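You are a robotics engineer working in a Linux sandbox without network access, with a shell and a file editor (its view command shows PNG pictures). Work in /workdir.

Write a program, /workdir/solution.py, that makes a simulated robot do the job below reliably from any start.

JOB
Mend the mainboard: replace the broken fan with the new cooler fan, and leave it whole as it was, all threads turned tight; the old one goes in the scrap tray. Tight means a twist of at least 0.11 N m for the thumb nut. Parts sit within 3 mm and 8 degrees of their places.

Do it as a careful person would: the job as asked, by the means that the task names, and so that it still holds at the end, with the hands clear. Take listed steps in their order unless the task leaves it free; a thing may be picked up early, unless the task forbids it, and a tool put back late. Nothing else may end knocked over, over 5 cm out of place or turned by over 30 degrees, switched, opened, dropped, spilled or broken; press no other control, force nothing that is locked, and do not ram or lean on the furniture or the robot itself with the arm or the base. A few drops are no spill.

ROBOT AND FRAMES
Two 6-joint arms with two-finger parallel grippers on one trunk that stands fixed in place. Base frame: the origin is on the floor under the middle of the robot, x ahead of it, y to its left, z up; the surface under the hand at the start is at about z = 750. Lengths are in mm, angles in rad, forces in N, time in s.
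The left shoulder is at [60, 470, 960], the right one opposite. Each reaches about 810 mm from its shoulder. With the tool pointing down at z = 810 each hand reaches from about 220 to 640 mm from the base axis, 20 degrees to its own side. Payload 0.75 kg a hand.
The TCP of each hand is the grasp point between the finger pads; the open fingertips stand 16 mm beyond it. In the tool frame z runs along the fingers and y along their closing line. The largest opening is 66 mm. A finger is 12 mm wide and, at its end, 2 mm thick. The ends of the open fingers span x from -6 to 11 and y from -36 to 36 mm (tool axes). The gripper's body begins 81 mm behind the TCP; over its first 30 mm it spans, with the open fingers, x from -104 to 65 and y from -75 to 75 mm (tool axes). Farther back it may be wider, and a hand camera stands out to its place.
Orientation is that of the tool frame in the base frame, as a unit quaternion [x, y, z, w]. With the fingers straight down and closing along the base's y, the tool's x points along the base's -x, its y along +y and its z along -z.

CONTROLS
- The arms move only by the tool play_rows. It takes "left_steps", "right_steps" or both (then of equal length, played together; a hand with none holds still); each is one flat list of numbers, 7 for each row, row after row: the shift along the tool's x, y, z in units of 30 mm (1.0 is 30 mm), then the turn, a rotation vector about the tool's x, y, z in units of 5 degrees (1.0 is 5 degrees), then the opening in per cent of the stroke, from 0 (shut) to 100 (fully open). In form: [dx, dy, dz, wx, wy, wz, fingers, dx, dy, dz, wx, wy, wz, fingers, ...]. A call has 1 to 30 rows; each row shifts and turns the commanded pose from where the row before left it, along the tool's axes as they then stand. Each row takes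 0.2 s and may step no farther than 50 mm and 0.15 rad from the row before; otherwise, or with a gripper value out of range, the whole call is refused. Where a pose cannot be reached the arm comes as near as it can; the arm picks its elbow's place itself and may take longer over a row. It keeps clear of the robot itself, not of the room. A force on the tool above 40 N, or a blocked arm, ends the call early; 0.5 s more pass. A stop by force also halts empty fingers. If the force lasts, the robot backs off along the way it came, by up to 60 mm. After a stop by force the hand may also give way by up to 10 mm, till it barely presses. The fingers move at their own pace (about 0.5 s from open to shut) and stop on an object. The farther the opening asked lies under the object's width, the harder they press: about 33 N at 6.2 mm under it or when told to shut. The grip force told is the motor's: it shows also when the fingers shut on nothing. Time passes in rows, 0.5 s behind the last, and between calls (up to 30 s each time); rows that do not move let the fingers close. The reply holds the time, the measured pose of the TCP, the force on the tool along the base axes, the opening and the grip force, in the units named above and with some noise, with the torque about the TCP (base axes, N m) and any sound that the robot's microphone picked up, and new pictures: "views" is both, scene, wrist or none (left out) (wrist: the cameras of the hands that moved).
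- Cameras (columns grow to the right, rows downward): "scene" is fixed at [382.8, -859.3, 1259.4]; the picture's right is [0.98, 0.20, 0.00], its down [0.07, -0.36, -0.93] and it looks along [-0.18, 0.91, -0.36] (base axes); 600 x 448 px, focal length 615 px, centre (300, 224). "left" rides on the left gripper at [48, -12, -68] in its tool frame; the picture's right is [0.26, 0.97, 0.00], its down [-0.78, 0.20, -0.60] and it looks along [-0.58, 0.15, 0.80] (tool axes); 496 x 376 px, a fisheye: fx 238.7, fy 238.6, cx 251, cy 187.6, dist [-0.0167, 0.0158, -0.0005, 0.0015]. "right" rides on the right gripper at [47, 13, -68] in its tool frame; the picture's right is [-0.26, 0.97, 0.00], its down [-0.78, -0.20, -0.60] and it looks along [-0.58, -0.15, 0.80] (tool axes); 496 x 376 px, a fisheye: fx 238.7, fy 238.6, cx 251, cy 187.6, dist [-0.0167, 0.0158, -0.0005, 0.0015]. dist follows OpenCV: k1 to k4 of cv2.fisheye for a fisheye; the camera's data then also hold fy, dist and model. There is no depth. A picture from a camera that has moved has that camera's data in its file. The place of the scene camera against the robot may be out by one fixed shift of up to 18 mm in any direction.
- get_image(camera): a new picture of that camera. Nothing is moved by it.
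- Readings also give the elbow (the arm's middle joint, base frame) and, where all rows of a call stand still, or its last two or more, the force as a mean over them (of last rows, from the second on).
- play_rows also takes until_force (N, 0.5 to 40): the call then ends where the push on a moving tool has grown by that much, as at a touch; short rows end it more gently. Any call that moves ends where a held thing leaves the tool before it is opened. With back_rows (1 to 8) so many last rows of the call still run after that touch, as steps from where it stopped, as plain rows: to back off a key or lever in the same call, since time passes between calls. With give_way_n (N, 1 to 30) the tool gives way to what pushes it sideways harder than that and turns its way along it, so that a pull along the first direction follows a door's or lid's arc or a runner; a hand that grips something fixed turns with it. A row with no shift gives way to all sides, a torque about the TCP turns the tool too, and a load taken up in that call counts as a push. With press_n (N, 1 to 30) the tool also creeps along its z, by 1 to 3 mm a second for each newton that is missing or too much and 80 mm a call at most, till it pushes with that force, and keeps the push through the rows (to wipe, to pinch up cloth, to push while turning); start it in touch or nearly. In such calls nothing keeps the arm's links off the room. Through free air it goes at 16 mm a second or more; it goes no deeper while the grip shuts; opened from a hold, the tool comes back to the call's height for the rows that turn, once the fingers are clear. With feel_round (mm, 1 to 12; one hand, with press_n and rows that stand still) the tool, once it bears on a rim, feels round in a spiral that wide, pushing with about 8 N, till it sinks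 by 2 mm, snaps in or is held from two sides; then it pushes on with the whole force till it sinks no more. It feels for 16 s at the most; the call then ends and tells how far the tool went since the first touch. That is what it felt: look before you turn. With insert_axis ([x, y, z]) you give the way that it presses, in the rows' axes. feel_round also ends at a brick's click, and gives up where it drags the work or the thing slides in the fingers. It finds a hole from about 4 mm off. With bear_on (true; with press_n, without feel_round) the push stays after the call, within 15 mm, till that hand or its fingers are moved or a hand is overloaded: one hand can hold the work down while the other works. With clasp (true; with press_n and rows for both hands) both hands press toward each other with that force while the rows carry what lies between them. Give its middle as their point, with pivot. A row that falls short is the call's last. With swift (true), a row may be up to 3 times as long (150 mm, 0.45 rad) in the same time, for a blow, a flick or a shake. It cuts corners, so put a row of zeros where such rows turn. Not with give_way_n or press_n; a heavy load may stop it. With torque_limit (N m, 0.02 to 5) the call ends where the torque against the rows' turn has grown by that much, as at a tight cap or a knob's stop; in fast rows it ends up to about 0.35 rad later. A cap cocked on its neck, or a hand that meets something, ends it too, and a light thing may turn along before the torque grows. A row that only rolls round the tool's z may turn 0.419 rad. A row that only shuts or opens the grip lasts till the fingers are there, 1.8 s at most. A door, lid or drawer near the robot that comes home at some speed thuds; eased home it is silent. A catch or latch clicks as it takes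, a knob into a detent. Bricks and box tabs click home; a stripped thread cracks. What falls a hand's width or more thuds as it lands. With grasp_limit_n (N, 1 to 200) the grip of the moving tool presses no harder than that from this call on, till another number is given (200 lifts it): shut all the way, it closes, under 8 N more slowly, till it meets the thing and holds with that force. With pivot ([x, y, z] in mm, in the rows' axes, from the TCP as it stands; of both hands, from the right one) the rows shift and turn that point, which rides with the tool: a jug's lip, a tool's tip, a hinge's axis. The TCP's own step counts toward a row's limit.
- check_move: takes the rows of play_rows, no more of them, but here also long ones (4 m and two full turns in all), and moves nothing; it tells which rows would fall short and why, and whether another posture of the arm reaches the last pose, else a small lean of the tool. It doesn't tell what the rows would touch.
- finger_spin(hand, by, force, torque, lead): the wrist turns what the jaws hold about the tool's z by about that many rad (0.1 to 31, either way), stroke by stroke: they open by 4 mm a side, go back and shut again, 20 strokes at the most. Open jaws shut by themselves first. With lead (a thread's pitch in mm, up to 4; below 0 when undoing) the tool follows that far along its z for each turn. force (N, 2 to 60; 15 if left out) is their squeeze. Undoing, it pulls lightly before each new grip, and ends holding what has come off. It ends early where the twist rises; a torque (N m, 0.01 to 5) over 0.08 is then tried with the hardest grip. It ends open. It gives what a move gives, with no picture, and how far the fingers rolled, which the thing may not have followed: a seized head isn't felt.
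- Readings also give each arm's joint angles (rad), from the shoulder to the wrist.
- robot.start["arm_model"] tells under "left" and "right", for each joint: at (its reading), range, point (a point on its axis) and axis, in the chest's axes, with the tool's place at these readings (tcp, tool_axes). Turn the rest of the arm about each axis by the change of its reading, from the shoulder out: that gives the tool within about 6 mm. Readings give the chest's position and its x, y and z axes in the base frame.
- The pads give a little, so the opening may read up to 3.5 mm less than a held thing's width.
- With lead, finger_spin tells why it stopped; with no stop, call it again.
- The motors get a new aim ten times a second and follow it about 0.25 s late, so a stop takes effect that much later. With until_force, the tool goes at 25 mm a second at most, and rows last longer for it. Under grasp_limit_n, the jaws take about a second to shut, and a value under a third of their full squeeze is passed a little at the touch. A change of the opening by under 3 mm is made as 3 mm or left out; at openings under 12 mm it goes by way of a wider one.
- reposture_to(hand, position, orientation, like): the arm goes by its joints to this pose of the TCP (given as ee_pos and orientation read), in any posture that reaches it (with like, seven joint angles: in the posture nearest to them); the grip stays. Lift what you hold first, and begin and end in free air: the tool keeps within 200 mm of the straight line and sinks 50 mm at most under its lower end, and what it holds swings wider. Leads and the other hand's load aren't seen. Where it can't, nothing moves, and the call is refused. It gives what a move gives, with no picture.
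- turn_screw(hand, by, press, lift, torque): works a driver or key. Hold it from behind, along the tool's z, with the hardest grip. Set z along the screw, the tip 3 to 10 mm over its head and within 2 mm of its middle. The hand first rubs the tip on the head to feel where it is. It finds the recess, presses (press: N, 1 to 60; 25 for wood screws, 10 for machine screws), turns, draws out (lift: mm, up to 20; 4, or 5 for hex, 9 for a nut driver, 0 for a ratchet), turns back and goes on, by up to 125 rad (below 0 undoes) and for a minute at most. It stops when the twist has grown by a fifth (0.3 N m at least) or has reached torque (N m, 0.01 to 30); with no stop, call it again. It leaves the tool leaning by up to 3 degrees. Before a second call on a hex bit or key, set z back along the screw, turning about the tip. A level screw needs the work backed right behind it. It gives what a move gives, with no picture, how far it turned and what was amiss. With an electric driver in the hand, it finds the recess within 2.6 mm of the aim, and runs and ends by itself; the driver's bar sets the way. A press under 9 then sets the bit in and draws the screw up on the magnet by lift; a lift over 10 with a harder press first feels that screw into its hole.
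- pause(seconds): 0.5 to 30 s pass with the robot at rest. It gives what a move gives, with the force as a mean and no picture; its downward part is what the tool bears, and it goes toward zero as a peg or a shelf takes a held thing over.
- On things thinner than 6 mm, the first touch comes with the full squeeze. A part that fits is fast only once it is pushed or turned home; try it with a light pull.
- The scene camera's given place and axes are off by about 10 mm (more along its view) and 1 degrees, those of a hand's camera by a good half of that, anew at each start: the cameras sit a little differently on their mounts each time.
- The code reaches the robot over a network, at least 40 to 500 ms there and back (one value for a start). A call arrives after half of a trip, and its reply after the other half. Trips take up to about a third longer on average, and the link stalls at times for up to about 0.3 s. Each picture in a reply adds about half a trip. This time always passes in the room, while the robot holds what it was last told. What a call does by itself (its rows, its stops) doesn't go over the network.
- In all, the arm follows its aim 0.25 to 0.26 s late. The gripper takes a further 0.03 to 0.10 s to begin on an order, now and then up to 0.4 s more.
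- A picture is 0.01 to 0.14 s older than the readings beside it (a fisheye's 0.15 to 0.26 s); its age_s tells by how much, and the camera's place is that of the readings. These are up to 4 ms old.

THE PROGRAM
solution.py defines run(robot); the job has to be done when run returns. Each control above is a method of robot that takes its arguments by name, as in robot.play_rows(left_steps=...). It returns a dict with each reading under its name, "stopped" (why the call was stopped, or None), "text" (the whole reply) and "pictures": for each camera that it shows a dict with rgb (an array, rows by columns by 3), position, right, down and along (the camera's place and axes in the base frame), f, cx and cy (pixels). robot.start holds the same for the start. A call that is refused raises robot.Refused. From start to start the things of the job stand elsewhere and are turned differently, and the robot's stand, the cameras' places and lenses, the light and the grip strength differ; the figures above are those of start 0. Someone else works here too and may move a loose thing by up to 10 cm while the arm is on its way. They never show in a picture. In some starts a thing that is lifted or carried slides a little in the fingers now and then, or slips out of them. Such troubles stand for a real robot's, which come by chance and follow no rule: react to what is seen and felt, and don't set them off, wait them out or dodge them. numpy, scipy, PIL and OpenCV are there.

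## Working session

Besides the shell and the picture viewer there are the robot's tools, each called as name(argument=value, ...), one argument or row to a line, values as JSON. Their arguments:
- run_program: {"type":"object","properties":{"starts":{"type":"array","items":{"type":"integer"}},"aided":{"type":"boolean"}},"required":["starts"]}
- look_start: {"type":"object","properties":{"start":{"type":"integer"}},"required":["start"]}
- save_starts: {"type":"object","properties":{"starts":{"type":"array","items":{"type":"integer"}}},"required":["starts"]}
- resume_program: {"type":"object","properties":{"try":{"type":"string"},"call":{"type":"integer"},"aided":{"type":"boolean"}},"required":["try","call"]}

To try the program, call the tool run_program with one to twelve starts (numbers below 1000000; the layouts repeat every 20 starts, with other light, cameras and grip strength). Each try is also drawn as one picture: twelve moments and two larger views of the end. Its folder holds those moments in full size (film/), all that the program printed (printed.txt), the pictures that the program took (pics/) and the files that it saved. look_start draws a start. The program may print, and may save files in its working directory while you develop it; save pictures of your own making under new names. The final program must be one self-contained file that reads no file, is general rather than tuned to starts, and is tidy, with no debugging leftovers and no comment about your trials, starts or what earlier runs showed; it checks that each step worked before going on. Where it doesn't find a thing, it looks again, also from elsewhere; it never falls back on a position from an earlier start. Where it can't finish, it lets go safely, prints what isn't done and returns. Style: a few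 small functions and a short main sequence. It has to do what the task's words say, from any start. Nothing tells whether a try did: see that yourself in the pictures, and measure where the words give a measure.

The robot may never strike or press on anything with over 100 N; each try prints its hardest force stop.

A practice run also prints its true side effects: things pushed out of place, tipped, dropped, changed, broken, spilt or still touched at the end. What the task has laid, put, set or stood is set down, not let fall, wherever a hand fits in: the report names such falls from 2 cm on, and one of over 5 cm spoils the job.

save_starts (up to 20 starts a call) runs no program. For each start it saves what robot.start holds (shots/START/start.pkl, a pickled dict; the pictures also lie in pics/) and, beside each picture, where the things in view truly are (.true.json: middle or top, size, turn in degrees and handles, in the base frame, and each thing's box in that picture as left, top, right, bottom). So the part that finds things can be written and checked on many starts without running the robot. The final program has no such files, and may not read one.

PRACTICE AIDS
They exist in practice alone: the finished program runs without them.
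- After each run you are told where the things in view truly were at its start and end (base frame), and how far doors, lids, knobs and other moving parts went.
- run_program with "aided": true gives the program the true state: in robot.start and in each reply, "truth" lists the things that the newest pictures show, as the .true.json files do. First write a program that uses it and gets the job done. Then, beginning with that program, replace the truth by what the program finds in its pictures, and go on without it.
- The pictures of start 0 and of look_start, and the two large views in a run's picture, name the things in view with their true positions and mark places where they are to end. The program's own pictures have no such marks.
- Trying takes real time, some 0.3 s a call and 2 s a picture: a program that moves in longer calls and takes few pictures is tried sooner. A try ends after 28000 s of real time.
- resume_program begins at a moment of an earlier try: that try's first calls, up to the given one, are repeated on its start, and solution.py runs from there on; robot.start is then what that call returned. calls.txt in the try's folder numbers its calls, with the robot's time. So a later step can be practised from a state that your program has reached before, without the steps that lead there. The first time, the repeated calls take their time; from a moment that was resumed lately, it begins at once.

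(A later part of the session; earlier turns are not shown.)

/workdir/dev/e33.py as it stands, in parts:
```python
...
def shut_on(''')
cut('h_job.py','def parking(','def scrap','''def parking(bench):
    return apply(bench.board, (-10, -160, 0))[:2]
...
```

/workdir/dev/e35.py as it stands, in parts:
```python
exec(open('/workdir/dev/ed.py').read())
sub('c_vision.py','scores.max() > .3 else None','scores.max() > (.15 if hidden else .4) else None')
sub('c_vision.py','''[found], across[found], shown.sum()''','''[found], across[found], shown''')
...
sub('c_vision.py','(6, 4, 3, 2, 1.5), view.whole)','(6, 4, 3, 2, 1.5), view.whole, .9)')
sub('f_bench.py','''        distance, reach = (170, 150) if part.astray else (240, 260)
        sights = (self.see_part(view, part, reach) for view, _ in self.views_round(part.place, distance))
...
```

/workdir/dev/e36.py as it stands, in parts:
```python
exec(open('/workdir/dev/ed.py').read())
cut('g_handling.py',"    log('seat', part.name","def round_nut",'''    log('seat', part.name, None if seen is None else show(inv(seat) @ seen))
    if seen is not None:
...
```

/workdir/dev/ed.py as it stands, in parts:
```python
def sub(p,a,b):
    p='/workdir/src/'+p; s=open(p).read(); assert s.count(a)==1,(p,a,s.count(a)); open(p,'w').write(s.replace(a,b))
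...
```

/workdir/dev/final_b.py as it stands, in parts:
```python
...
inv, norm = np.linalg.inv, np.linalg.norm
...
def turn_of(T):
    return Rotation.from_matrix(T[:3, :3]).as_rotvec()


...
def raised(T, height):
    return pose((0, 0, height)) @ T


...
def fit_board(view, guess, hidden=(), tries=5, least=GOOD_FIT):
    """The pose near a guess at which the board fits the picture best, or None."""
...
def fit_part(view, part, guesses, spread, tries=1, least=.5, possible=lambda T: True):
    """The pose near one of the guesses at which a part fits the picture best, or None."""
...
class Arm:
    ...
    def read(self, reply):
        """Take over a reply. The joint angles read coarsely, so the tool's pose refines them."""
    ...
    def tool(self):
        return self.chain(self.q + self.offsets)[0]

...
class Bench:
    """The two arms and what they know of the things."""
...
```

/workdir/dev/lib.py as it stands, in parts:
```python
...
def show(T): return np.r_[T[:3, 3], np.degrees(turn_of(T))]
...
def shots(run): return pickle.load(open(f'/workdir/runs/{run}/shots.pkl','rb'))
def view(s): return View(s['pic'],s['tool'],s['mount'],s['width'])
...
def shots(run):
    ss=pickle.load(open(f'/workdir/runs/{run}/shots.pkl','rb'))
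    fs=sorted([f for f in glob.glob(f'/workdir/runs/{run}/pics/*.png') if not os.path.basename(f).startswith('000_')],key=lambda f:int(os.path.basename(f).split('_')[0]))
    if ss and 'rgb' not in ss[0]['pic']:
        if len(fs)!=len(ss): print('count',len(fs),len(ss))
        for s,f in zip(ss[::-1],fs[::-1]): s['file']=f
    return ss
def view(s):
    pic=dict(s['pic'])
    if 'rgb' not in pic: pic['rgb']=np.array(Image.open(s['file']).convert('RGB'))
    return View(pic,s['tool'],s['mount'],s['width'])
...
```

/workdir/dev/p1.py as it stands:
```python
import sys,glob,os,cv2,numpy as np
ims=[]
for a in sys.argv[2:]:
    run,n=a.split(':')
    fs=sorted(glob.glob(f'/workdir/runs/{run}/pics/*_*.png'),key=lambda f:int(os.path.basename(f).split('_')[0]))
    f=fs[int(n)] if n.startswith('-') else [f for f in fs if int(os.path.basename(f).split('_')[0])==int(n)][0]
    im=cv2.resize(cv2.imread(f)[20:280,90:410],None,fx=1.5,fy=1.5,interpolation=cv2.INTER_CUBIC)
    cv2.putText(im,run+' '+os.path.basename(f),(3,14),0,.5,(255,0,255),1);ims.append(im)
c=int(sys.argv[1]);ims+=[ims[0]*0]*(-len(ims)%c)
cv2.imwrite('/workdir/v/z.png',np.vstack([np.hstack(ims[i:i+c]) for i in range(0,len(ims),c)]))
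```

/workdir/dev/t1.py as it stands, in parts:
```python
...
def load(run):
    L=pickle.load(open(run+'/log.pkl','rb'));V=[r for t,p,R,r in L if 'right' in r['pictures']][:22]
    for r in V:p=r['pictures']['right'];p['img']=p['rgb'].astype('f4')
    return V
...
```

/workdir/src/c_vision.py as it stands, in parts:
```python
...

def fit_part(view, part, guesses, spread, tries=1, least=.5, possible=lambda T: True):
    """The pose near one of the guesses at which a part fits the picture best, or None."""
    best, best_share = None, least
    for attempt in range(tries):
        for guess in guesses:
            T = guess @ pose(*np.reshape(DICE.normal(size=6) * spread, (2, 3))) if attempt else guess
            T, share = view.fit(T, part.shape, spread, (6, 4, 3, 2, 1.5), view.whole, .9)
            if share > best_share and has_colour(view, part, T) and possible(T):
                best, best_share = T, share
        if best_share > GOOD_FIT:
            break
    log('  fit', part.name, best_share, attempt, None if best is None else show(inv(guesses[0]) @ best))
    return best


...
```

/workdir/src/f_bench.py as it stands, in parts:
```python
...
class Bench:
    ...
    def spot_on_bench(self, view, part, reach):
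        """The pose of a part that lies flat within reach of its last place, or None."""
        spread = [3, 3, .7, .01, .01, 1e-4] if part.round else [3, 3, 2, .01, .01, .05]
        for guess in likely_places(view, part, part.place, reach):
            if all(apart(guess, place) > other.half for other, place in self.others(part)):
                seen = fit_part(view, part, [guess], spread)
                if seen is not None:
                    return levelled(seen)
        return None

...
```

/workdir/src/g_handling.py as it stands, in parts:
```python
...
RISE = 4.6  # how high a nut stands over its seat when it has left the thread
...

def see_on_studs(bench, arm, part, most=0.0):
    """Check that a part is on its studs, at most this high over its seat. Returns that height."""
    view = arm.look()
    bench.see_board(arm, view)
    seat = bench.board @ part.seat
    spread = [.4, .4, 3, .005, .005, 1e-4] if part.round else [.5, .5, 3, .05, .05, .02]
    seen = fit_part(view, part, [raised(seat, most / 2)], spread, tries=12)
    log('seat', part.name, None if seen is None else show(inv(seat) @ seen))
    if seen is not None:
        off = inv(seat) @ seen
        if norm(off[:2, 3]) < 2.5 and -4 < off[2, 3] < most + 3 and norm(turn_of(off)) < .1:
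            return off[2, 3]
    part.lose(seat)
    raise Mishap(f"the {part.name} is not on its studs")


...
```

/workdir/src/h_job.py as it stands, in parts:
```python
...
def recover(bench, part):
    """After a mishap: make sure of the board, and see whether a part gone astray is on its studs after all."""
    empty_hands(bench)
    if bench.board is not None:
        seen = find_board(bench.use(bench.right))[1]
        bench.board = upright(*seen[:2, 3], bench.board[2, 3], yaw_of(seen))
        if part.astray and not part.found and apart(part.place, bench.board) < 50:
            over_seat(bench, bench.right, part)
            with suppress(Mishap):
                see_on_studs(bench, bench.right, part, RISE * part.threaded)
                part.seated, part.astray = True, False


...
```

```bash
cd /workdir && cat > /tmp/q.py <<'EOF'
exec(open('/workdir/dev/lib.py').read())
import collections
class R: start=pickle.load(open('/workdir/shots/49/start.pkl','rb'))
B=Bench(R);P={p.name:p for p in (B.old_fan,B.new_fan,*B.covers)}
last=[0]
def log(*a):
    if a[0]=='  fit': last[0]=a[2]
for run,call in (('051_start73',473),('051_start73',477),('051_start62',228),('051_start62',771)):
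    s=[s for s in shots(run) if s['call']==call][0];v=view(s);part=P[s['load']]
    spread = [2, 2, 2, .01, .08, 1e-4] if part.round else [3, 3, 2, .02, .1, .03]
    T=fit_part(v,part,[raised(v.tool @ s['held'], -k) for k in (0, 3, 6)],spread,tries=15,least=.1)
    print(run,call,part.name,round(last[0],2),show(inv(v.tool@s['held'])@T))
# absent parts: views taken over the seat after that part has left / before it is back
neg=collections.defaultdict(list)
order=[B.old_fan,*B.covers]
for d in sorted(glob.glob('/workdir/runs/051*')):
    S=[s for s in shots(os.path.basename(d)) if s['tag']=='see_on_studs<take_from_stack']
    cps=sorted(glob.glob(d+'/cp*.pkl'))
    for s in S:
        v=view(s);cp=pickle.load(open([c for c in cps if int(c[-8:-4])<=s['call']][-1],'rb'))
        board=fit_board(v,cp['board'])
        for part,(seated,_,_) in zip([B.old_fan,B.new_fan,*B.covers],cp['parts']):
            if seated: continue
            seat=board@part.seat;most=RISE*part.threaded
            spread = [.4, .4, 3, .005, .005, 1e-4] if part.round else [.5, .5, 3, .05, .05, .02]
            T=fit_part(v,part,[raised(seat,most/2)],spread,tries=12,least=.1)
            ok=T is not None and (lambda off:norm(off[:2, 3]) < 2.5 and -4 < off[2, 3] < most + 3 and norm(turn_of(off)) < .1)(inv(seat)@T)
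            neg[part.name].append(last[0] if ok else 0)
for k,v in neg.items(): print(k,len(v),np.sort(v)[::-1][:8])
EOF
time python3 /tmp/q.py
```

```text
051_start73 473 cooler fan 0.66 [ 0.    2.19  1.6   0.54  0.11 -0.09]
051_start73 477 cooler fan 0.58 [-0.02  2.    1.66  0.2   0.18 -0.01]
051_start62 228 spacer 0.55 [-1.02  0.66  1.63 -0.01  0.34 -0.01]
051_start62 771 spacer 0.51 [ 0.11 -0.   -0.03  0.5  -1.11 -0.01]
cooler fan 96 [0 0 0 0 0 0 0 0]
thumb nut 156 [0.38 0.38 0.38 0.34 0.34 0.33 0.31 0.28]
spacer 108 [0.58 0.51 0.49 0.4  0.4  0.4  0.38 0.35]
grille 36 [0.61 0.57 0.54 0.53 0.5  0.47 0.44 0.  ]
dust filter 24 [0.55 0.49 0.47 0.44 0.44 0.   0.   0.  ]
air duct 12 [0 0 0 0 0 0 0 0]
real	0m46.249s
user	0m45.598s
sys	0m0.331s
```

```bash
cd /workdir && cat > /tmp/e4.py <<'EOF'
exec(open('/workdir/dev/ed.py').read())
sub('c_vision.py','tries=1, least=.5, possible','tries=1, least=.4, possible')
sub('f_bench.py','seen = fit_part(view, part, [guess], spread)','seen = fit_part(view, part, [guess], spread, least=.5)')
sub('g_handling.py','def see_on_studs(bench, arm, part, most=0.0):','def see_on_studs(bench, arm, part, most=0.0, least_fit=.4):')
sub('g_handling.py','[raised(seat, most / 2)], spread, tries=12)','[raised(seat, most / 2)], spread, tries=12, least=least_fit)')
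sub('h_job.py','see_on_studs(bench, bench.right, part, RISE * part.threaded)','see_on_studs(bench, bench.right, part, RISE * part.threaded, least_fit=.6)')
EOF
grep -c 'least_fit' src/g_handling.py; python3 /tmp/e4.py && grep -n 'fit_part(' src/*.py | cut -c1-170 && python3 build.py --final && awk 'length>120{print FNR": "length}' solution.py; grep -n -E 'log\(|CALLS|checkpoint|open\(' solution.py; cp solution.py dev/final_c.py
```

```text
0
src/c_vision.py:177:def fit_part(view, part, guesses, spread, tries=1, least=.4, possible=lambda T: True):
src/f_bench.py:50:                seen = fit_part(view, part, [guess], spread, least=.5)
src/f_bench.py:66:        seen = fit_part(view, part, [part.place, *guesses], spread, 4, .68, possible)
src/g_handling.py:10:    seen = fit_part(view, part, guesses, spread, tries=15)
src/g_handling.py:192:    seen = fit_part(view, part, [raised(seat, most / 2)], spread, tries=12, least=least_fit)
1169 lines
```

run_program(
  starts=[76,77,78,79,80,81,82,83,84,85,86,87],
)

```text
start 76: the program ran to its end; ended at 1600 s after 1011 calls; force stops 0; side effects: none; picture: runs/052_start76/film.png
truly, at the start (base frame, mm): mainboard middle [340.0, -144.0, 805.0], turned -102.0 degrees; cooler fan middle [370.0, 105.0, 757.0], turned -82.0 degrees; air duct middle [340.0, -144.0, 820.0], turned -102.0 degrees; dust filter middle [340.0, -144.0, 831.0], turned -102.0 degrees; fan grille middle [340.0, -144.0, 840.0], turned -102.0 degrees; brass spacer middle [325.0, -120.0, 849.0], turned -102.0 degrees; brass spacer middle [355.0, -168.0, 849.0], turned -102.0 degrees; thumb nut middle [325.0, -120.0, 860.0], turned -102.0 degrees; thumb nut middle [355.0, -168.0, 860.0], turned -102.0 degrees; broken fan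 middle [340.0, -144.0, 805.0], turned -102.0 degrees; scrap top [345.0, 217.0, 754.0], turned -49.0 degrees; scrap tray middle [345.0, 217.0, 765.0], turned -49.0 degrees; cross screwdriver middle [485.0, -505.0, 765.0], turned -86.0 degrees; hard drive middle [542.0, -345.0, 760.0], turned -89.0 degrees; dock clone button middle [609.0, -435.0, 777.0], slid to -0.0 (shut 0.0, open 2.0); dock test button middle [609.0, -480.0, 777.0], slid to -0.0 (shut 0.0, open 2.0)
truly, at the end (base frame, mm): mainboard middle [339.0, -145.0, 805.0], turned -102.0 degrees; cooler fan middle [339.0, -145.0, 805.0], turned -102.0 degrees; air duct middle [338.0, -145.0, 820.0], turned -102.0 degrees; dust filter middle [338.0, -145.0, 831.0], turned -102.0 degrees; fan grille middle [338.0, -145.0, 840.0], turned -102.0 degrees; brass spacer middle [323.0, -121.0, 849.0], turned -102.0 degrees; brass spacer middle [354.0, -169.0, 849.0], turned -103.0 degrees; thumb nut middle [323.0, -121.0, 860.0], turned 145.0 degrees; thumb nut middle [354.0, -168.0, 860.0], turned 151.0 degrees; broken fan middle [343.0, 216.0, 761.0], turned -103.0 degrees; scrap top [345.0, 217.0, 754.0], turned -49.0 degrees; cross screwdriver middle [485.0, -505.0, 765.0], turned -86.0 degrees; scrap tray middle [345.0, 217.0, 765.0], turned -49.0 degrees; usb stick middle [550.0, -520.0, 754.0], turned -80.0 degrees; hard drive middle [542.0, -345.0, 760.0], turned -89.0 degrees; dock test button middle [609.0, -480.0, 777.0], slid to -0.0 (shut 0.0, open 2.0)
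truly, parts that move: dock clone button slides from 0 (shut) to 2 (open) mm: -0 at the start, -0 to -0 on the way, -0 at the end; dock test button slides from 0 (shut) to 2 (open) mm: -0 at the start, -0 to -0 on the way, -0 at the end; dock erase button slides from 0 (shut) to 2 (open) mm: -0 at the start, -0 to -0 on the way, -0 at the end
The fan is replaced and both thumb nuts are tight.

start 77: the program ran to its end; ended at 1526 s after 907 calls; force stops 0; side effects: none; picture: runs/052_start77/film.png
truly, at the start (base frame, mm): mainboard middle [346.0, -263.0, 805.0], turned -84.0 degrees; cooler fan middle [390.0, -45.0, 757.0], turned -86.0 degrees; air duct middle [346.0, -263.0, 820.0], turned -84.0 degrees; dust filter middle [346.0, -263.0, 831.0], turned -84.0 degrees; fan grille middle [346.0, -263.0, 840.0], turned -84.0 degrees; brass spacer middle [324.0, -246.0, 849.0], turned -84.0 degrees; brass spacer middle [368.0, -281.0, 849.0], turned -84.0 degrees; thumb nut middle [324.0, -246.0, 860.0], turned -84.0 degrees; thumb nut middle [368.0, -281.0, 860.0], turned -84.0 degrees; broken fan middle [346.0, -263.0, 805.0], turned -84.0 degrees; scrap top [340.0, 135.0, 754.0], turned -92.0 degrees; scrap tray middle [340.0, 135.0, 765.0], turned -92.0 degrees; hard drive middle [542.0, -445.0, 760.0], turned -89.0 degrees; cross screwdriver middle [485.0, -605.0, 765.0], turned -86.0 degrees; hard drive middle [543.0, -316.0, 760.0], turned -91.0 degrees; patch lead middle [552.0, 9.0, 753.0]
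truly, at the end (base frame, mm): mainboard middle [345.0, -263.0, 805.0], turned -84.0 degrees; cooler fan middle [345.0, -264.0, 805.0], turned -84.0 degrees; air duct middle [345.0, -263.0, 820.0], turned -84.0 degrees; dust filter middle [345.0, -264.0, 831.0], turned -84.0 degrees; fan grille middle [345.0, -263.0, 840.0], turned -84.0 degrees; brass spacer middle [323.0, -245.0, 849.0], turned -84.0 degrees; brass spacer middle [367.0, -281.0, 849.0], turned -78.0 degrees; thumb nut middle [323.0, -246.0, 860.0], turned -165.0 degrees; thumb nut middle [367.0, -281.0, 860.0], turned -115.0 degrees; broken fan middle [346.0, 129.0, 761.0], turned -85.0 degrees; scrap top [340.0, 135.0, 754.0], turned -92.0 degrees; cross screwdriver middle [485.0, -605.0, 765.0], turned -86.0 degrees; scrap tray middle [340.0, 135.0, 765.0], turned -92.0 degrees; hard drive middle [542.0, -445.0, 760.0], turned -89.0 degrees; usb stick middle [550.0, -620.0, 754.0], turned -80.0 degrees; dock clone button middle [609.0, -535.0, 777.0], slid to -0.0 (shut 0.0, open 2.0)
truly, parts that move: dock clone button slides from 0 (shut) to 2 (open) mm: -0 at the start, -0 to -0 on the way, -0 at the end; dock erase button slides from 0 (shut) to 2 (open) mm: -0 at the start, -0 to -0 on the way, -0 at the end; dock test button slides from 0 (shut) to 2 (open) mm: -0 at the start, -0 to -0 on the way, -0 at the end; label print button slides from 0 (shut) to 2 (open) mm: -0 at the start, -0 to -0 on the way, -0 at the end
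The fan is replaced and both thumb nuts are tight.

start 78: the program ran to its end; ended at 1627 s after 996 calls; force stops 0; side effects: none; picture: runs/052_start78/film.png
truly, at the start (base frame, mm): mainboard middle [338.0, -153.0, 805.0], turned -79.0 degrees; cooler fan middle [370.0, 55.0, 757.0], turned -82.0 degrees; air duct middle [338.0, -153.0, 820.0], turned -79.0 degrees; dust filter middle [338.0, -153.0, 831.0], turned -79.0 degrees; fan grille middle [338.0, -153.0, 840.0], turned -79.0 degrees; brass spacer middle [315.0, -137.0, 849.0], turned -79.0 degrees; brass spacer middle [361.0, -169.0, 849.0], turned -79.0 degrees; thumb nut middle [315.0, -137.0, 860.0], turned -79.0 degrees; thumb nut middle [361.0, -169.0, 860.0], turned -79.0 degrees; broken fan middle [338.0, -153.0, 805.0], turned -79.0 degrees; scrap top [340.0, 185.0, 754.0], turned -92.0 degrees; hard drive middle [542.0, -395.0, 760.0], turned -89.0 degrees; hard drive middle [543.0, -266.0, 760.0], turned -91.0 degrees; scrap tray middle [340.0, 185.0, 765.0], turned -92.0 degrees; dock clone button middle [609.0, -485.0, 777.0], slid to -0.0 (shut 0.0, open 2.0); cross screwdriver middle [485.0, -555.0, 765.0], turned -86.0 degrees
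truly, at the end (base frame, mm): mainboard middle [337.0, -155.0, 805.0], turned -80.0 degrees; cooler fan middle [338.0, -155.0, 805.0], turned -80.0 degrees; air duct middle [337.0, -154.0, 820.0], turned -80.0 degrees; dust filter middle [337.0, -155.0, 831.0], turned -80.0 degrees; fan grille middle [337.0, -155.0, 840.0], turned -80.0 degrees; brass spacer middle [314.0, -139.0, 849.0], turned -80.0 degrees; brass spacer middle [361.0, -171.0, 849.0], turned -80.0 degrees; thumb nut middle [314.0, -139.0, 860.0], turned -172.0 degrees; thumb nut middle [361.0, -171.0, 860.0], turned 127.0 degrees; broken fan middle [340.0, 186.0, 761.0], turned -80.0 degrees; scrap top [339.0, 191.0, 754.0], turned -92.0 degrees; cross screwdriver middle [485.0, -555.0, 765.0], turned -86.0 degrees; scrap tray middle [339.0, 191.0, 765.0], turned -92.0 degrees; hard drive middle [542.0, -395.0, 760.0], turned -89.0 degrees; usb stick middle [550.0, -570.0, 754.0], turned -80.0 degrees; dock clone button middle [609.0, -485.0, 777.0], slid to -0.0 (shut 0.0, open 2.0)
truly, parts that move: dock clone button slides from 0 (shut) to 2 (open) mm: -0 at the start, -0 to -0 on the way, -0 at the end; dock test button slides from 0 (shut) to 2 (open) mm: -0 at the start, -0 to -0 on the way, -0 at the end; label print button slides from 0 (shut) to 2 (open) mm: -0 at the start, -0 to -0 on the way, -0 at the end; dock erase button slides from 0 (shut) to 2 (open) mm: -0 at the start, -0 to -0 on the way, -0 at the end
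The fan is replaced and both thumb nuts are tight.

start 79: the program ran to its end; ended at 2076 s after 1158 calls; force stops 0; side effects: none; picture: runs/052_start79/film.png
truly, at the start (base frame, mm): mainboard middle [388.0, -135.0, 805.0], turned -86.0 degrees; cooler fan middle [432.0, 14.0, 757.0], turned -85.0 degrees; air duct middle [388.0, -135.0, 820.0], turned -86.0 degrees; dust filter middle [388.0, -135.0, 831.0], turned -86.0 degrees; fan grille middle [388.0, -135.0, 840.0], turned -86.0 degrees; brass spacer middle [366.0, -117.0, 849.0], turned -86.0 degrees; brass spacer middle [409.0, -153.0, 849.0], turned -86.0 degrees; thumb nut middle [366.0, -117.0, 860.0], turned -86.0 degrees; thumb nut middle [409.0, -153.0, 860.0], turned -86.0 degrees; broken fan middle [388.0, -135.0, 805.0], turned -86.0 degrees; scrap top [390.0, 135.0, 754.0], turned -92.0 degrees; scrap tray middle [390.0, 135.0, 765.0], turned -92.0 degrees; case screw middle [572.0, 173.0, 768.0], turned 10.0 degrees; patch lead middle [602.0, 9.0, 753.0]; steel parts dish middle [590.0, 185.0, 771.0], turned -90.0 degrees; hard drive middle [592.0, -185.0, 760.0], turned -89.0 degrees
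truly, at the end (base frame, mm): mainboard middle [386.0, -137.0, 805.0], turned -85.0 degrees; cooler fan middle [386.0, -137.0, 805.0], turned -85.0 degrees; air duct middle [386.0, -137.0, 820.0], turned -85.0 degrees; dust filter middle [386.0, -137.0, 831.0], turned -85.0 degrees; fan grille middle [386.0, -137.0, 840.0], turned -85.0 degrees; brass spacer middle [364.0, -119.0, 849.0], turned -85.0 degrees; brass spacer middle [407.0, -155.0, 849.0], turned -84.0 degrees; thumb nut middle [364.0, -118.0, 860.0], turned 118.0 degrees; thumb nut middle [407.0, -155.0, 860.0], turned 155.0 degrees; broken fan middle [391.0, 135.0, 761.0], turned -85.0 degrees; scrap top [389.0, 140.0, 754.0], turned -92.0 degrees; cross screwdriver middle [535.0, -605.0, 765.0], turned -86.0 degrees; scrap tray middle [389.0, 140.0, 765.0], turned -92.0 degrees; hard drive middle [592.0, -445.0, 760.0], turned -89.0 degrees; usb stick middle [600.0, -620.0, 754.0], turned -80.0 degrees; hard drive middle [593.0, -316.0, 760.0], turned -91.0 degrees
truly, parts that move: dock clone button slides from 0 (shut) to 2 (open) mm: -0 at the start, -0 to -0 on the way, -0 at the end; label print button slides from 0 (shut) to 2 (open) mm: -0 at the start, -0 to -0 on the way, -0 at the end
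The fan is replaced and both thumb nuts are tight.

start 80: the program ran to its end; ended at 1589 s after 1051 calls; force stops 0; side effects: none; picture: runs/052_start80/film.png
truly, at the start (base frame, mm): mainboard middle [288.0, -144.0, 805.0], turned -90.0 degrees; cooler fan middle [345.0, 142.0, 757.0], turned -86.0 degrees; air duct middle [288.0, -144.0, 820.0], turned -90.0 degrees; dust filter middle [288.0, -144.0, 831.0], turned -90.0 degrees; fan grille middle [288.0, -144.0, 840.0], turned -90.0 degrees; brass spacer middle [268.0, -124.0, 849.0], turned -90.0 degrees; brass spacer middle [308.0, -164.0, 849.0], turned -90.0 degrees; thumb nut middle [268.0, -124.0, 860.0], turned -90.0 degrees; thumb nut middle [308.0, -164.0, 860.0], turned -90.0 degrees; broken fan middle [288.0, -144.0, 805.0], turned -90.0 degrees; scrap top [265.0, 242.0, 754.0], turned 133.0 degrees; cross screwdriver middle [435.0, -455.0, 765.0], turned -86.0 degrees; usb stick middle [500.0, -470.0, 754.0], turned -80.0 degrees; dock erase button middle [559.0, -475.0, 777.0], slid to -0.0 (shut 0.0, open 2.0); dock test button middle [559.0, -430.0, 777.0], slid to -0.0 (shut 0.0, open 2.0); dock clone button middle [559.0, -385.0, 777.0], slid to -0.0 (shut 0.0, open 2.0)
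truly, at the end (base frame, mm): mainboard middle [286.0, -148.0, 805.0], turned -90.0 degrees; cooler fan middle [286.0, -147.0, 805.0], turned -90.0 degrees; air duct middle [286.0, -148.0, 820.0], turned -90.0 degrees; dust filter middle [286.0, -148.0, 831.0], turned -90.0 degrees; fan grille middle [286.0, -148.0, 840.0], turned -90.0 degrees; brass spacer middle [306.0, -167.0, 849.0], turned -89.0 degrees; thumb nut middle [306.0, -168.0, 860.0], turned 168.0 degrees; broken fan middle [262.0, 252.0, 761.0], turned -89.0 degrees; scrap top [265.0, 248.0, 754.0], turned 133.0 degrees; scrap tray middle [265.0, 248.0, 765.0], turned 133.0 degrees; cross screwdriver middle [435.0, -455.0, 765.0], turned -86.0 degrees; usb stick middle [500.0, -470.0, 754.0], turned -80.0 degrees; memory module middle [440.0, -669.0, 752.0], turned 2.0 degrees; dock erase button middle [559.0, -475.0, 777.0], slid to -0.0 (shut 0.0, open 2.0); steel parts dish middle [490.0, 335.0, 771.0], turned -90.0 degrees; hard drive middle [492.0, -295.0, 760.0], turned -89.0 degrees
truly, parts that move: dock erase button slides from 0 (shut) to 2 (open) mm: -0 at the start, -0 to -0 on the way, -0 at the end; dock test button slides from 0 (shut) to 2 (open) mm: -0 at the start, -0 to -0 on the way, -0 at the end; dock clone button slides from 0 (shut) to 2 (open) mm: -0 at the start, -0 to -0 on the way, -0 at the end
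Mishap: the dust filter is not where it was.
The fan is replaced and both thumb nuts are tight.

start 81: the program ran to its end; ended at 1586 s after 1095 calls; force stops 0; side effects: none; picture: runs/052_start81/film.png
truly, at the start (base frame, mm): mainboard middle [326.0, -135.0, 805.0], turned -95.0 degrees; cooler fan middle [387.0, 30.0, 757.0], turned -86.0 degrees; air duct middle [326.0, -135.0, 820.0], turned -95.0 degrees; dust filter middle [326.0, -135.0, 831.0], turned -95.0 degrees; fan grille middle [326.0, -135.0, 840.0], turned -95.0 degrees; brass spacer middle [308.0, -113.0, 849.0], turned -95.0 degrees; brass spacer middle [344.0, -157.0, 849.0], turned -95.0 degrees; thumb nut middle [308.0, -113.0, 860.0], turned -95.0 degrees; thumb nut middle [344.0, -157.0, 860.0], turned -95.0 degrees; broken fan middle [326.0, -135.0, 805.0], turned -95.0 degrees; scrap top [340.0, 185.0, 754.0], turned -92.0 degrees; scrap tray middle [340.0, 185.0, 765.0], turned -92.0 degrees; hard drive middle [542.0, -395.0, 760.0], turned -89.0 degrees; hard drive middle [543.0, -266.0, 760.0], turned -91.0 degrees; patch lead middle [552.0, 59.0, 753.0]; cross screwdriver middle [485.0, -555.0, 765.0], turned -86.0 degrees
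truly, at the end (base frame, mm): mainboard middle [325.0, -135.0, 805.0], turned -95.0 degrees; cooler fan middle [325.0, -136.0, 805.0], turned -95.0 degrees; air duct middle [325.0, -135.0, 820.0], turned -95.0 degrees; dust filter middle [325.0, -135.0, 831.0], turned -95.0 degrees; fan grille middle [325.0, -136.0, 840.0], turned -95.0 degrees; brass spacer middle [307.0, -114.0, 849.0], turned -95.0 degrees; brass spacer middle [343.0, -157.0, 849.0], turned -80.0 degrees; thumb nut middle [307.0, -114.0, 860.0], turned -152.0 degrees; thumb nut middle [343.0, -157.0, 860.0], turned 169.0 degrees; broken fan middle [344.0, 182.0, 761.0], turned -95.0 degrees; scrap top [340.0, 185.0, 754.0], turned -92.0 degrees; cross screwdriver middle [485.0, -555.0, 765.0], turned -86.0 degrees; scrap tray middle [340.0, 185.0, 765.0], turned -92.0 degrees; hard drive middle [542.0, -395.0, 760.0], turned -89.0 degrees; usb stick middle [550.0, -570.0, 754.0], turned -80.0 degrees; dock clone button middle [609.0, -485.0, 777.0], slid to -0.0 (shut 0.0, open 2.0)
truly, parts that move: label print button slides from 0 (shut) to 2 (open) mm: -0 at the start, -0 to -0 on the way, -0 at the end; dock test button slides from 0 (shut) to 2 (open) mm: -0 at the start, -0 to -0 on the way, -0 at the end; dock clone button slides from 0 (shut) to 2 (open) mm: -0 at the start, -0 to -0 on the way, -0 at the end; dock erase button slides from 0 (shut) to 2 (open) mm: -0 at the start, -0 to -0 on the way, -0 at the end
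The fan is replaced and both thumb nuts are tight.

start 82: the program ran to its end; ended at 1539 s after 1054 calls; force stops 0; side effects: none; picture: runs/052_start82/film.png
truly, at the start (base frame, mm): mainboard middle [394.0, -153.0, 805.0], turned -89.0 degrees; cooler fan middle [399.0, 84.0, 757.0], turned -80.0 degrees; air duct middle [394.0, -153.0, 820.0], turned -89.0 degrees; dust filter middle [394.0, -153.0, 831.0], turned -89.0 degrees; fan grille middle [394.0, -153.0, 840.0], turned -89.0 degrees; brass spacer middle [373.0, -134.0, 849.0], turned -89.0 degrees; brass spacer middle [414.0, -173.0, 849.0], turned -89.0 degrees; thumb nut middle [373.0, -134.0, 860.0], turned -89.0 degrees; thumb nut middle [414.0, -173.0, 860.0], turned -89.0 degrees; broken fan middle [394.0, -153.0, 805.0], turned -89.0 degrees; scrap top [403.0, 200.0, 754.0], turned -158.0 degrees; scrap tray middle [403.0, 200.0, 765.0], turned -158.0 degrees; patch lead middle [603.0, 109.0, 753.0]; hard drive middle [592.0, -85.0, 760.0], turned -89.0 degrees; hard drive middle [593.0, -216.0, 760.0], turned -91.0 degrees; right patch plug middle [668.0, 10.0, 757.0], turned -90.0 degrees
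truly, at the end (base frame, mm): mainboard middle [393.0, -154.0, 805.0], turned -89.0 degrees; cooler fan middle [394.0, -154.0, 805.0], turned -89.0 degrees; air duct middle [393.0, -155.0, 820.0], turned -89.0 degrees; dust filter middle [393.0, -154.0, 831.0], turned -89.0 degrees; fan grille middle [393.0, -154.0, 840.0], turned -90.0 degrees; brass spacer middle [373.0, -134.0, 849.0], turned -90.0 degrees; brass spacer middle [414.0, -174.0, 849.0], turned -82.0 degrees; thumb nut middle [373.0, -135.0, 860.0], turned -177.0 degrees; thumb nut middle [413.0, -174.0, 860.0], turned 126.0 degrees; broken fan middle [401.0, 198.0, 761.0], turned -89.0 degrees; cross screwdriver middle [535.0, -505.0, 765.0], turned -86.0 degrees; scrap tray middle [403.0, 200.0, 765.0], turned -158.0 degrees; usb stick middle [600.0, -520.0, 754.0], turned -80.0 degrees; dock test button middle [659.0, -480.0, 777.0], slid to -0.0 (shut 0.0, open 2.0); dock erase button middle [659.0, -525.0, 777.0], slid to -0.0 (shut 0.0, open 2.0); dock clone button middle [659.0, -435.0, 777.0], slid to -0.0 (shut 0.0, open 2.0)
truly, parts that move: dock test button slides from 0 (shut) to 2 (open) mm: -0 at the start, -0 to -0 on the way, -0 at the end; dock erase button slides from 0 (shut) to 2 (open) mm: -0 at the start, -0 to -0 on the way, -0 at the end; dock clone button slides from 0 (shut) to 2 (open) mm: -0 at the start, -0 to -0 on the way, -0 at the end; label print button slides from 0 (shut) to 2 (open) mm: -0 at the start, -0 to -0 on the way, -0 at the end
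The fan is replaced and both thumb nuts are tight.

start 83: the program ran to its end; ended at 1659 s after 1084 calls; force stops 0; side effects: none; picture: runs/052_start83/film.png
truly, at the start (base frame, mm): mainboard middle [293.0, -142.0, 805.0], turned -86.0 degrees; cooler fan middle [351.0, 83.0, 757.0], turned -87.0 degrees; air duct middle [293.0, -142.0, 820.0], turned -86.0 degrees; dust filter middle [293.0, -142.0, 831.0], turned -86.0 degrees; fan grille middle [293.0, -142.0, 840.0], turned -86.0 degrees; brass spacer middle [272.0, -123.0, 849.0], turned -86.0 degrees; brass spacer middle [315.0, -161.0, 849.0], turned -86.0 degrees; thumb nut middle [272.0, -123.0, 860.0], turned -86.0 degrees; thumb nut middle [315.0, -161.0, 860.0], turned -86.0 degrees; broken fan middle [293.0, -142.0, 805.0], turned -86.0 degrees; scrap top [290.0, 235.0, 754.0], turned -92.0 degrees; patch lead middle [503.0, 109.0, 753.0]; hard drive middle [492.0, -85.0, 760.0], turned -89.0 degrees; scrap tray middle [290.0, 235.0, 765.0], turned -92.0 degrees; right patch plug middle [568.0, 10.0, 757.0], turned -90.0 degrees; left patch plug middle [568.0, 110.0, 757.0], turned -90.0 degrees
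truly, at the end (base frame, mm): mainboard middle [291.0, -145.0, 805.0], turned -86.0 degrees; cooler fan middle [291.0, -145.0, 805.0], turned -86.0 degrees; air duct middle [292.0, -146.0, 820.0], turned -85.0 degrees; dust filter middle [291.0, -145.0, 831.0], turned -85.0 degrees; fan grille middle [291.0, -145.0, 840.0], turned -86.0 degrees; brass spacer middle [269.0, -127.0, 849.0], turned -90.0 degrees; brass spacer middle [312.0, -164.0, 849.0], turned -76.0 degrees; thumb nut middle [270.0, -127.0, 860.0], turned 134.0 degrees; thumb nut middle [313.0, -164.0, 860.0], turned 98.0 degrees; broken fan middle [293.0, 237.0, 761.0], turned -84.0 degrees; scrap top [290.0, 235.0, 754.0], turned -92.0 degrees; cross screwdriver middle [435.0, -505.0, 765.0], turned -86.0 degrees; scrap tray middle [290.0, 235.0, 765.0], turned -92.0 degrees; usb stick middle [500.0, -520.0, 754.0], turned -80.0 degrees; dock test button middle [559.0, -480.0, 777.0], slid to -0.0 (shut 0.0, open 2.0); dock erase button middle [559.0, -525.0, 777.0], slid to -0.0 (shut 0.0, open 2.0)
truly, parts that move: dock test button slides from 0 (shut) to 2 (open) mm: -0 at the start, -0 to -0 on the way, -0 at the end; dock erase button slides from 0 (shut) to 2 (open) mm: -0 at the start, -0 to -0 on the way, -0 at the end; dock clone button slides from 0 (shut) to 2 (open) mm: -0 at the start, -0 to -0 on the way, -0 at the end; label print button slides from 0 (shut) to 2 (open) mm: -0 at the start, -0 to -0 on the way, -0 at the end
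The fan is replaced and both thumb nuts are tight.

start 84: the program ran to its end; ended at 1764 s after 1029 calls; force stops 0; side effects: none; picture: runs/052_start84/film.png
truly, at the start (base frame, mm): mainboard middle [326.0, -158.0, 805.0], turned -108.0 degrees; cooler fan middle [397.0, 113.0, 757.0], turned -87.0 degrees; air duct middle [326.0, -158.0, 820.0], turned -108.0 degrees; dust filter middle [326.0, -158.0, 831.0], turned -108.0 degrees; fan grille middle [326.0, -158.0, 840.0], turned -108.0 degrees; brass spacer middle [313.0, -133.0, 849.0], turned -108.0 degrees; brass spacer middle [339.0, -184.0, 849.0], turned -108.0 degrees; thumb nut middle [313.0, -133.0, 860.0], turned -108.0 degrees; thumb nut middle [339.0, -184.0, 860.0], turned -108.0 degrees; broken fan middle [326.0, -158.0, 805.0], turned -108.0 degrees; scrap top [316.0, 245.0, 754.0], turned 124.0 degrees; hard drive middle [542.0, -295.0, 760.0], turned -89.0 degrees; cross screwdriver middle [485.0, -455.0, 765.0], turned -86.0 degrees; hard drive middle [543.0, -166.0, 760.0], turned -91.0 degrees; scrap tray middle [316.0, 245.0, 765.0], turned 124.0 degrees; hard drive middle [542.0, -35.0, 760.0], turned -89.0 degrees
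truly, at the end (base frame, mm): mainboard middle [324.0, -160.0, 805.0], turned -108.0 degrees; cooler fan middle [325.0, -159.0, 805.0], turned -108.0 degrees; air duct middle [325.0, -160.0, 820.0], turned -108.0 degrees; dust filter middle [325.0, -160.0, 831.0], turned -108.0 degrees; fan grille middle [325.0, -160.0, 840.0], turned -108.0 degrees; brass spacer middle [311.0, -135.0, 849.0], turned -108.0 degrees; brass spacer middle [337.0, -185.0, 849.0], turned -105.0 degrees; thumb nut middle [312.0, -135.0, 860.0], turned 81.0 degrees; thumb nut middle [337.0, -185.0, 860.0], turned 82.0 degrees; broken fan middle [315.0, 246.0, 761.0], turned -108.0 degrees; scrap top [316.0, 245.0, 754.0], turned 124.0 degrees; scrap tray middle [316.0, 245.0, 765.0], turned 124.0 degrees; cross screwdriver middle [485.0, -455.0, 765.0], turned -86.0 degrees; usb stick middle [550.0, -470.0, 754.0], turned -80.0 degrees; memory module middle [490.0, -670.0, 752.0], turned 2.0 degrees; dock erase button middle [609.0, -475.0, 777.0], slid to -0.0 (shut 0.0, open 2.0)
truly, parts that move: dock clone button slides from 0 (shut) to 2 (open) mm: -0 at the start, -0 to -0 on the way, -0 at the end; dock erase button slides from 0 (shut) to 2 (open) mm: -0 at the start, -0 to -0 on the way, -0 at the end; dock test button slides from 0 (shut) to 2 (open) mm: -0 at the start, -0 to -0 on the way, -0 at the end
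Mishap: the broken fan is not where it was.
The fan is replaced and both thumb nuts are tight.

start 85: the program ran to its end; ended at 1650 s after 989 calls; force stops 0; side effects: none; picture: runs/052_start85/film.png
truly, at the start (base frame, mm): mainboard middle [396.0, -343.0, 805.0], turned -96.0 degrees; cooler fan middle [406.0, -118.0, 757.0], turned -76.0 degrees; air duct middle [396.0, -343.0, 820.0], turned -96.0 degrees; dust filter middle [396.0, -343.0, 831.0], turned -96.0 degrees; fan grille middle [396.0, -343.0, 840.0], turned -96.0 degrees; brass spacer middle [378.0, -321.0, 849.0], turned -96.0 degrees; brass spacer middle [413.0, -365.0, 849.0], turned -96.0 degrees; thumb nut middle [378.0, -321.0, 860.0], turned -96.0 degrees; thumb nut middle [413.0, -365.0, 860.0], turned -96.0 degrees; broken fan middle [396.0, -343.0, 805.0], turned -96.0 degrees; scrap top [413.0, 64.0, 754.0], turned 71.0 degrees; scrap tray middle [413.0, 64.0, 765.0], turned 71.0 degrees; patch lead middle [602.0, -41.0, 753.0]; steel parts dish middle [590.0, 135.0, 771.0], turned -90.0 degrees; hard drive middle [592.0, -235.0, 760.0], turned -89.0 degrees; hard drive middle [593.0, -366.0, 760.0], turned -91.0 degrees
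truly, at the end (base frame, mm): mainboard middle [394.0, -343.0, 805.0], turned -97.0 degrees; cooler fan middle [394.0, -343.0, 805.0], turned -97.0 degrees; air duct middle [394.0, -343.0, 820.0], turned -97.0 degrees; dust filter middle [394.0, -343.0, 831.0], turned -97.0 degrees; fan grille middle [394.0, -343.0, 840.0], turned -97.0 degrees; brass spacer middle [377.0, -320.0, 849.0], turned -97.0 degrees; brass spacer middle [411.0, -365.0, 849.0], turned -86.0 degrees; thumb nut middle [377.0, -320.0, 860.0], turned -135.0 degrees; thumb nut middle [412.0, -365.0, 860.0], turned -115.0 degrees; broken fan middle [413.0, 60.0, 761.0], turned -96.0 degrees; scrap top [413.0, 64.0, 754.0], turned 71.0 degrees; cross screwdriver middle [535.0, -655.0, 765.0], turned -86.0 degrees; hard drive middle [592.0, -495.0, 760.0], turned -89.0 degrees; hard drive middle [593.0, -366.0, 760.0], turned -91.0 degrees; scrap tray middle [413.0, 64.0, 765.0], turned 71.0 degrees; usb stick middle [600.0, -670.0, 754.0], turned -80.0 degrees
truly, parts that move: dock clone button slides from 0 (shut) to 2 (open) mm: -0 at the start, -0 to -0 on the way, -0 at the end; label print button slides from 0 (shut) to 2 (open) mm: -0 at the start, -0 to -0 on the way, -0 at the end; dock test button slides from 0 (shut) to 2 (open) mm: -0 at the start, -0 to -0 on the way, -0 at the end; dock erase button slides from 0 (shut) to 2 (open) mm: -0 at the start, -0 to -0 on the way, -0 at the end
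Mishap: the spacer is not on its studs.
The fan is replaced and both thumb nuts are tight.

start 86: the program ran to its end; ended at 1679 s after 1113 calls; force stops 0; side effects: none; picture: runs/052_start86/film.png
truly, at the start (base frame, mm): mainboard middle [381.0, -109.0, 805.0], turned -76.0 degrees; cooler fan middle [427.0, 89.0, 757.0], turned -80.0 degrees; air duct middle [381.0, -109.0, 820.0], turned -76.0 degrees; dust filter middle [381.0, -109.0, 831.0], turned -76.0 degrees; fan grille middle [381.0, -109.0, 840.0], turned -76.0 degrees; brass spacer middle [357.0, -94.0, 849.0], turned -76.0 degrees; brass spacer middle [405.0, -124.0, 849.0], turned -76.0 degrees; thumb nut middle [357.0, -94.0, 860.0], turned -76.0 degrees; thumb nut middle [405.0, -124.0, 860.0], turned -76.0 degrees; broken fan middle [381.0, -109.0, 805.0], turned -76.0 degrees; scrap top [432.0, 186.0, 754.0], turned 82.0 degrees; scrap tray middle [432.0, 186.0, 765.0], turned 82.0 degrees; hard drive middle [593.0, -216.0, 760.0], turned -91.0 degrees; hard drive middle [592.0, -85.0, 760.0], turned -88.0 degrees; patch lead middle [602.0, 109.0, 753.0]; hard drive middle [592.0, -345.0, 760.0], turned -89.0 degrees
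truly, at the end (base frame, mm): mainboard middle [380.0, -108.0, 805.0], turned -77.0 degrees; cooler fan middle [380.0, -108.0, 805.0], turned -76.0 degrees; air duct middle [380.0, -109.0, 820.0], turned -76.0 degrees; dust filter middle [380.0, -109.0, 831.0], turned -76.0 degrees; fan grille middle [380.0, -109.0, 840.0], turned -76.0 degrees; brass spacer middle [405.0, -123.0, 849.0], turned -75.0 degrees; thumb nut middle [404.0, -123.0, 860.0], turned -126.0 degrees; broken fan middle [434.0, 179.0, 761.0], turned -77.0 degrees; scrap top [432.0, 185.0, 754.0], turned 83.0 degrees; cross screwdriver middle [535.0, -505.0, 765.0], turned -86.0 degrees; scrap tray middle [432.0, 185.0, 765.0], turned 83.0 degrees; usb stick middle [600.0, -520.0, 754.0], turned -80.0 degrees; dock test button middle [659.0, -480.0, 777.0], slid to -0.0 (shut 0.0, open 2.0); dock erase button middle [659.0, -525.0, 777.0], slid to -0.0 (shut 0.0, open 2.0); dock clone button middle [659.0, -435.0, 777.0], slid to -0.0 (shut 0.0, open 2.0); steel parts dish middle [590.0, 285.0, 771.0], turned -90.0 degrees
truly, parts that move: dock clone button slides from 0 (shut) to 2 (open) mm: -0 at the start, -0 to -0 on the way, -0 at the end; label print button slides from 0 (shut) to 2 (open) mm: -0 at the start, -0 to -0 on the way, -0 at the end; dock test button slides from 0 (shut) to 2 (open) mm: -0 at the start, -0 to -0 on the way, -0 at the end; cable test button slides from 0 (shut) to 2 (open) mm: -0 at the start, -0 to -0 on the way, -0 at the end; dock erase button slides from 0 (shut) to 2 (open) mm: -0 at the start, -0 to -0 on the way, -0 at the end
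Mishap: the thumb nut is not where it was.
Mishap: the thumb nut is not where it was.
The fan is replaced and both thumb nuts are tight.

start 87: the program ran to its end; ended at 1738 s after 1147 calls; force stops 0; side effects: none; picture: runs/052_start87/film.png
truly, at the start (base frame, mm): mainboard middle [325.0, -176.0, 805.0], turned -83.0 degrees; cooler fan middle [367.0, 8.0, 757.0], turned -79.0 degrees; air duct middle [325.0, -176.0, 820.0], turned -83.0 degrees; dust filter middle [325.0, -176.0, 831.0], turned -83.0 degrees; fan grille middle [325.0, -176.0, 840.0], turned -83.0 degrees; brass spacer middle [303.0, -158.0, 849.0], turned -83.0 degrees; brass spacer middle [348.0, -193.0, 849.0], turned -83.0 degrees; thumb nut middle [303.0, -158.0, 860.0], turned -83.0 degrees; thumb nut middle [348.0, -193.0, 860.0], turned -83.0 degrees; broken fan middle [325.0, -176.0, 805.0], turned -83.0 degrees; scrap top [340.0, 135.0, 754.0], turned -92.0 degrees; scrap tray middle [340.0, 135.0, 765.0], turned -92.0 degrees; patch lead middle [552.0, 9.0, 753.0]; hard drive middle [542.0, -185.0, 760.0], turned -88.0 degrees; hard drive middle [543.0, -316.0, 760.0], turned -91.0 degrees; case screw middle [522.0, 173.0, 768.0], turned 10.0 degrees
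truly, at the end (base frame, mm): mainboard middle [323.0, -178.0, 805.0], turned -83.0 degrees; cooler fan middle [323.0, -178.0, 805.0], turned -83.0 degrees; air duct middle [323.0, -178.0, 820.0], turned -83.0 degrees; dust filter middle [324.0, -178.0, 831.0], turned -83.0 degrees; fan grille middle [323.0, -178.0, 840.0], turned -83.0 degrees; brass spacer middle [301.0, -160.0, 849.0], turned -84.0 degrees; brass spacer middle [345.0, -195.0, 849.0], turned -83.0 degrees; thumb nut middle [301.0, -160.0, 860.0], turned 144.0 degrees; thumb nut middle [346.0, -195.0, 860.0], turned 160.0 degrees; broken fan middle [343.0, 138.0, 761.0], turned -86.0 degrees; scrap top [339.0, 141.0, 754.0], turned -92.0 degrees; cross screwdriver middle [485.0, -605.0, 765.0], turned -86.0 degrees; scrap tray middle [339.0, 141.0, 765.0], turned -92.0 degrees; hard drive middle [542.0, -445.0, 760.0], turned -89.0 degrees; usb stick middle [550.0, -620.0, 754.0], turned -80.0 degrees; dock clone button middle [609.0, -535.0, 777.0], slid to -0.0 (shut 0.0, open 2.0)
truly, parts that move: dock clone button slides from 0 (shut) to 2 (open) mm: -0 at the start, -0 to -0 on the way, -0 at the end; dock test button slides from 0 (shut) to 2 (open) mm: -0 at the start, -0 to -0 on the way, -0 at the end; label print button slides from 0 (shut) to 2 (open) mm: -0 at the start, -0 to -0 on the way, -0 at the end; dock erase button slides from 0 (shut) to 2 (open) mm: -0 at the start, -0 to -0 on the way, -0 at the end
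Mishap: the broken fan is not where it was.
Mishap: the spacer is not on its studs.
The fan is replaced and both thumb nuts are tight.
```

```bash
cd /workdir; ls; cmp solution.py dev/final_c.py && echo same; python3 dev/p1.py 2 052_start80:-1 052_start86:-1; ls runs 2>/dev/null | tail -20
```

```text
build.py
dev
mont.py
pics
runs
shots
solution.py
src
src_v1
src_v2
src_v3
src_v4
src_v5
start0
v
same
051_start68
051_start69
051_start70
051_start71
051_start72
051_start73
051_start74
051_start75
052_start76
052_start77
052_start78
052_start79
052_start80
052_start81
052_start82
052_start83
052_start84
052_start85
052_start86
052_start87
```

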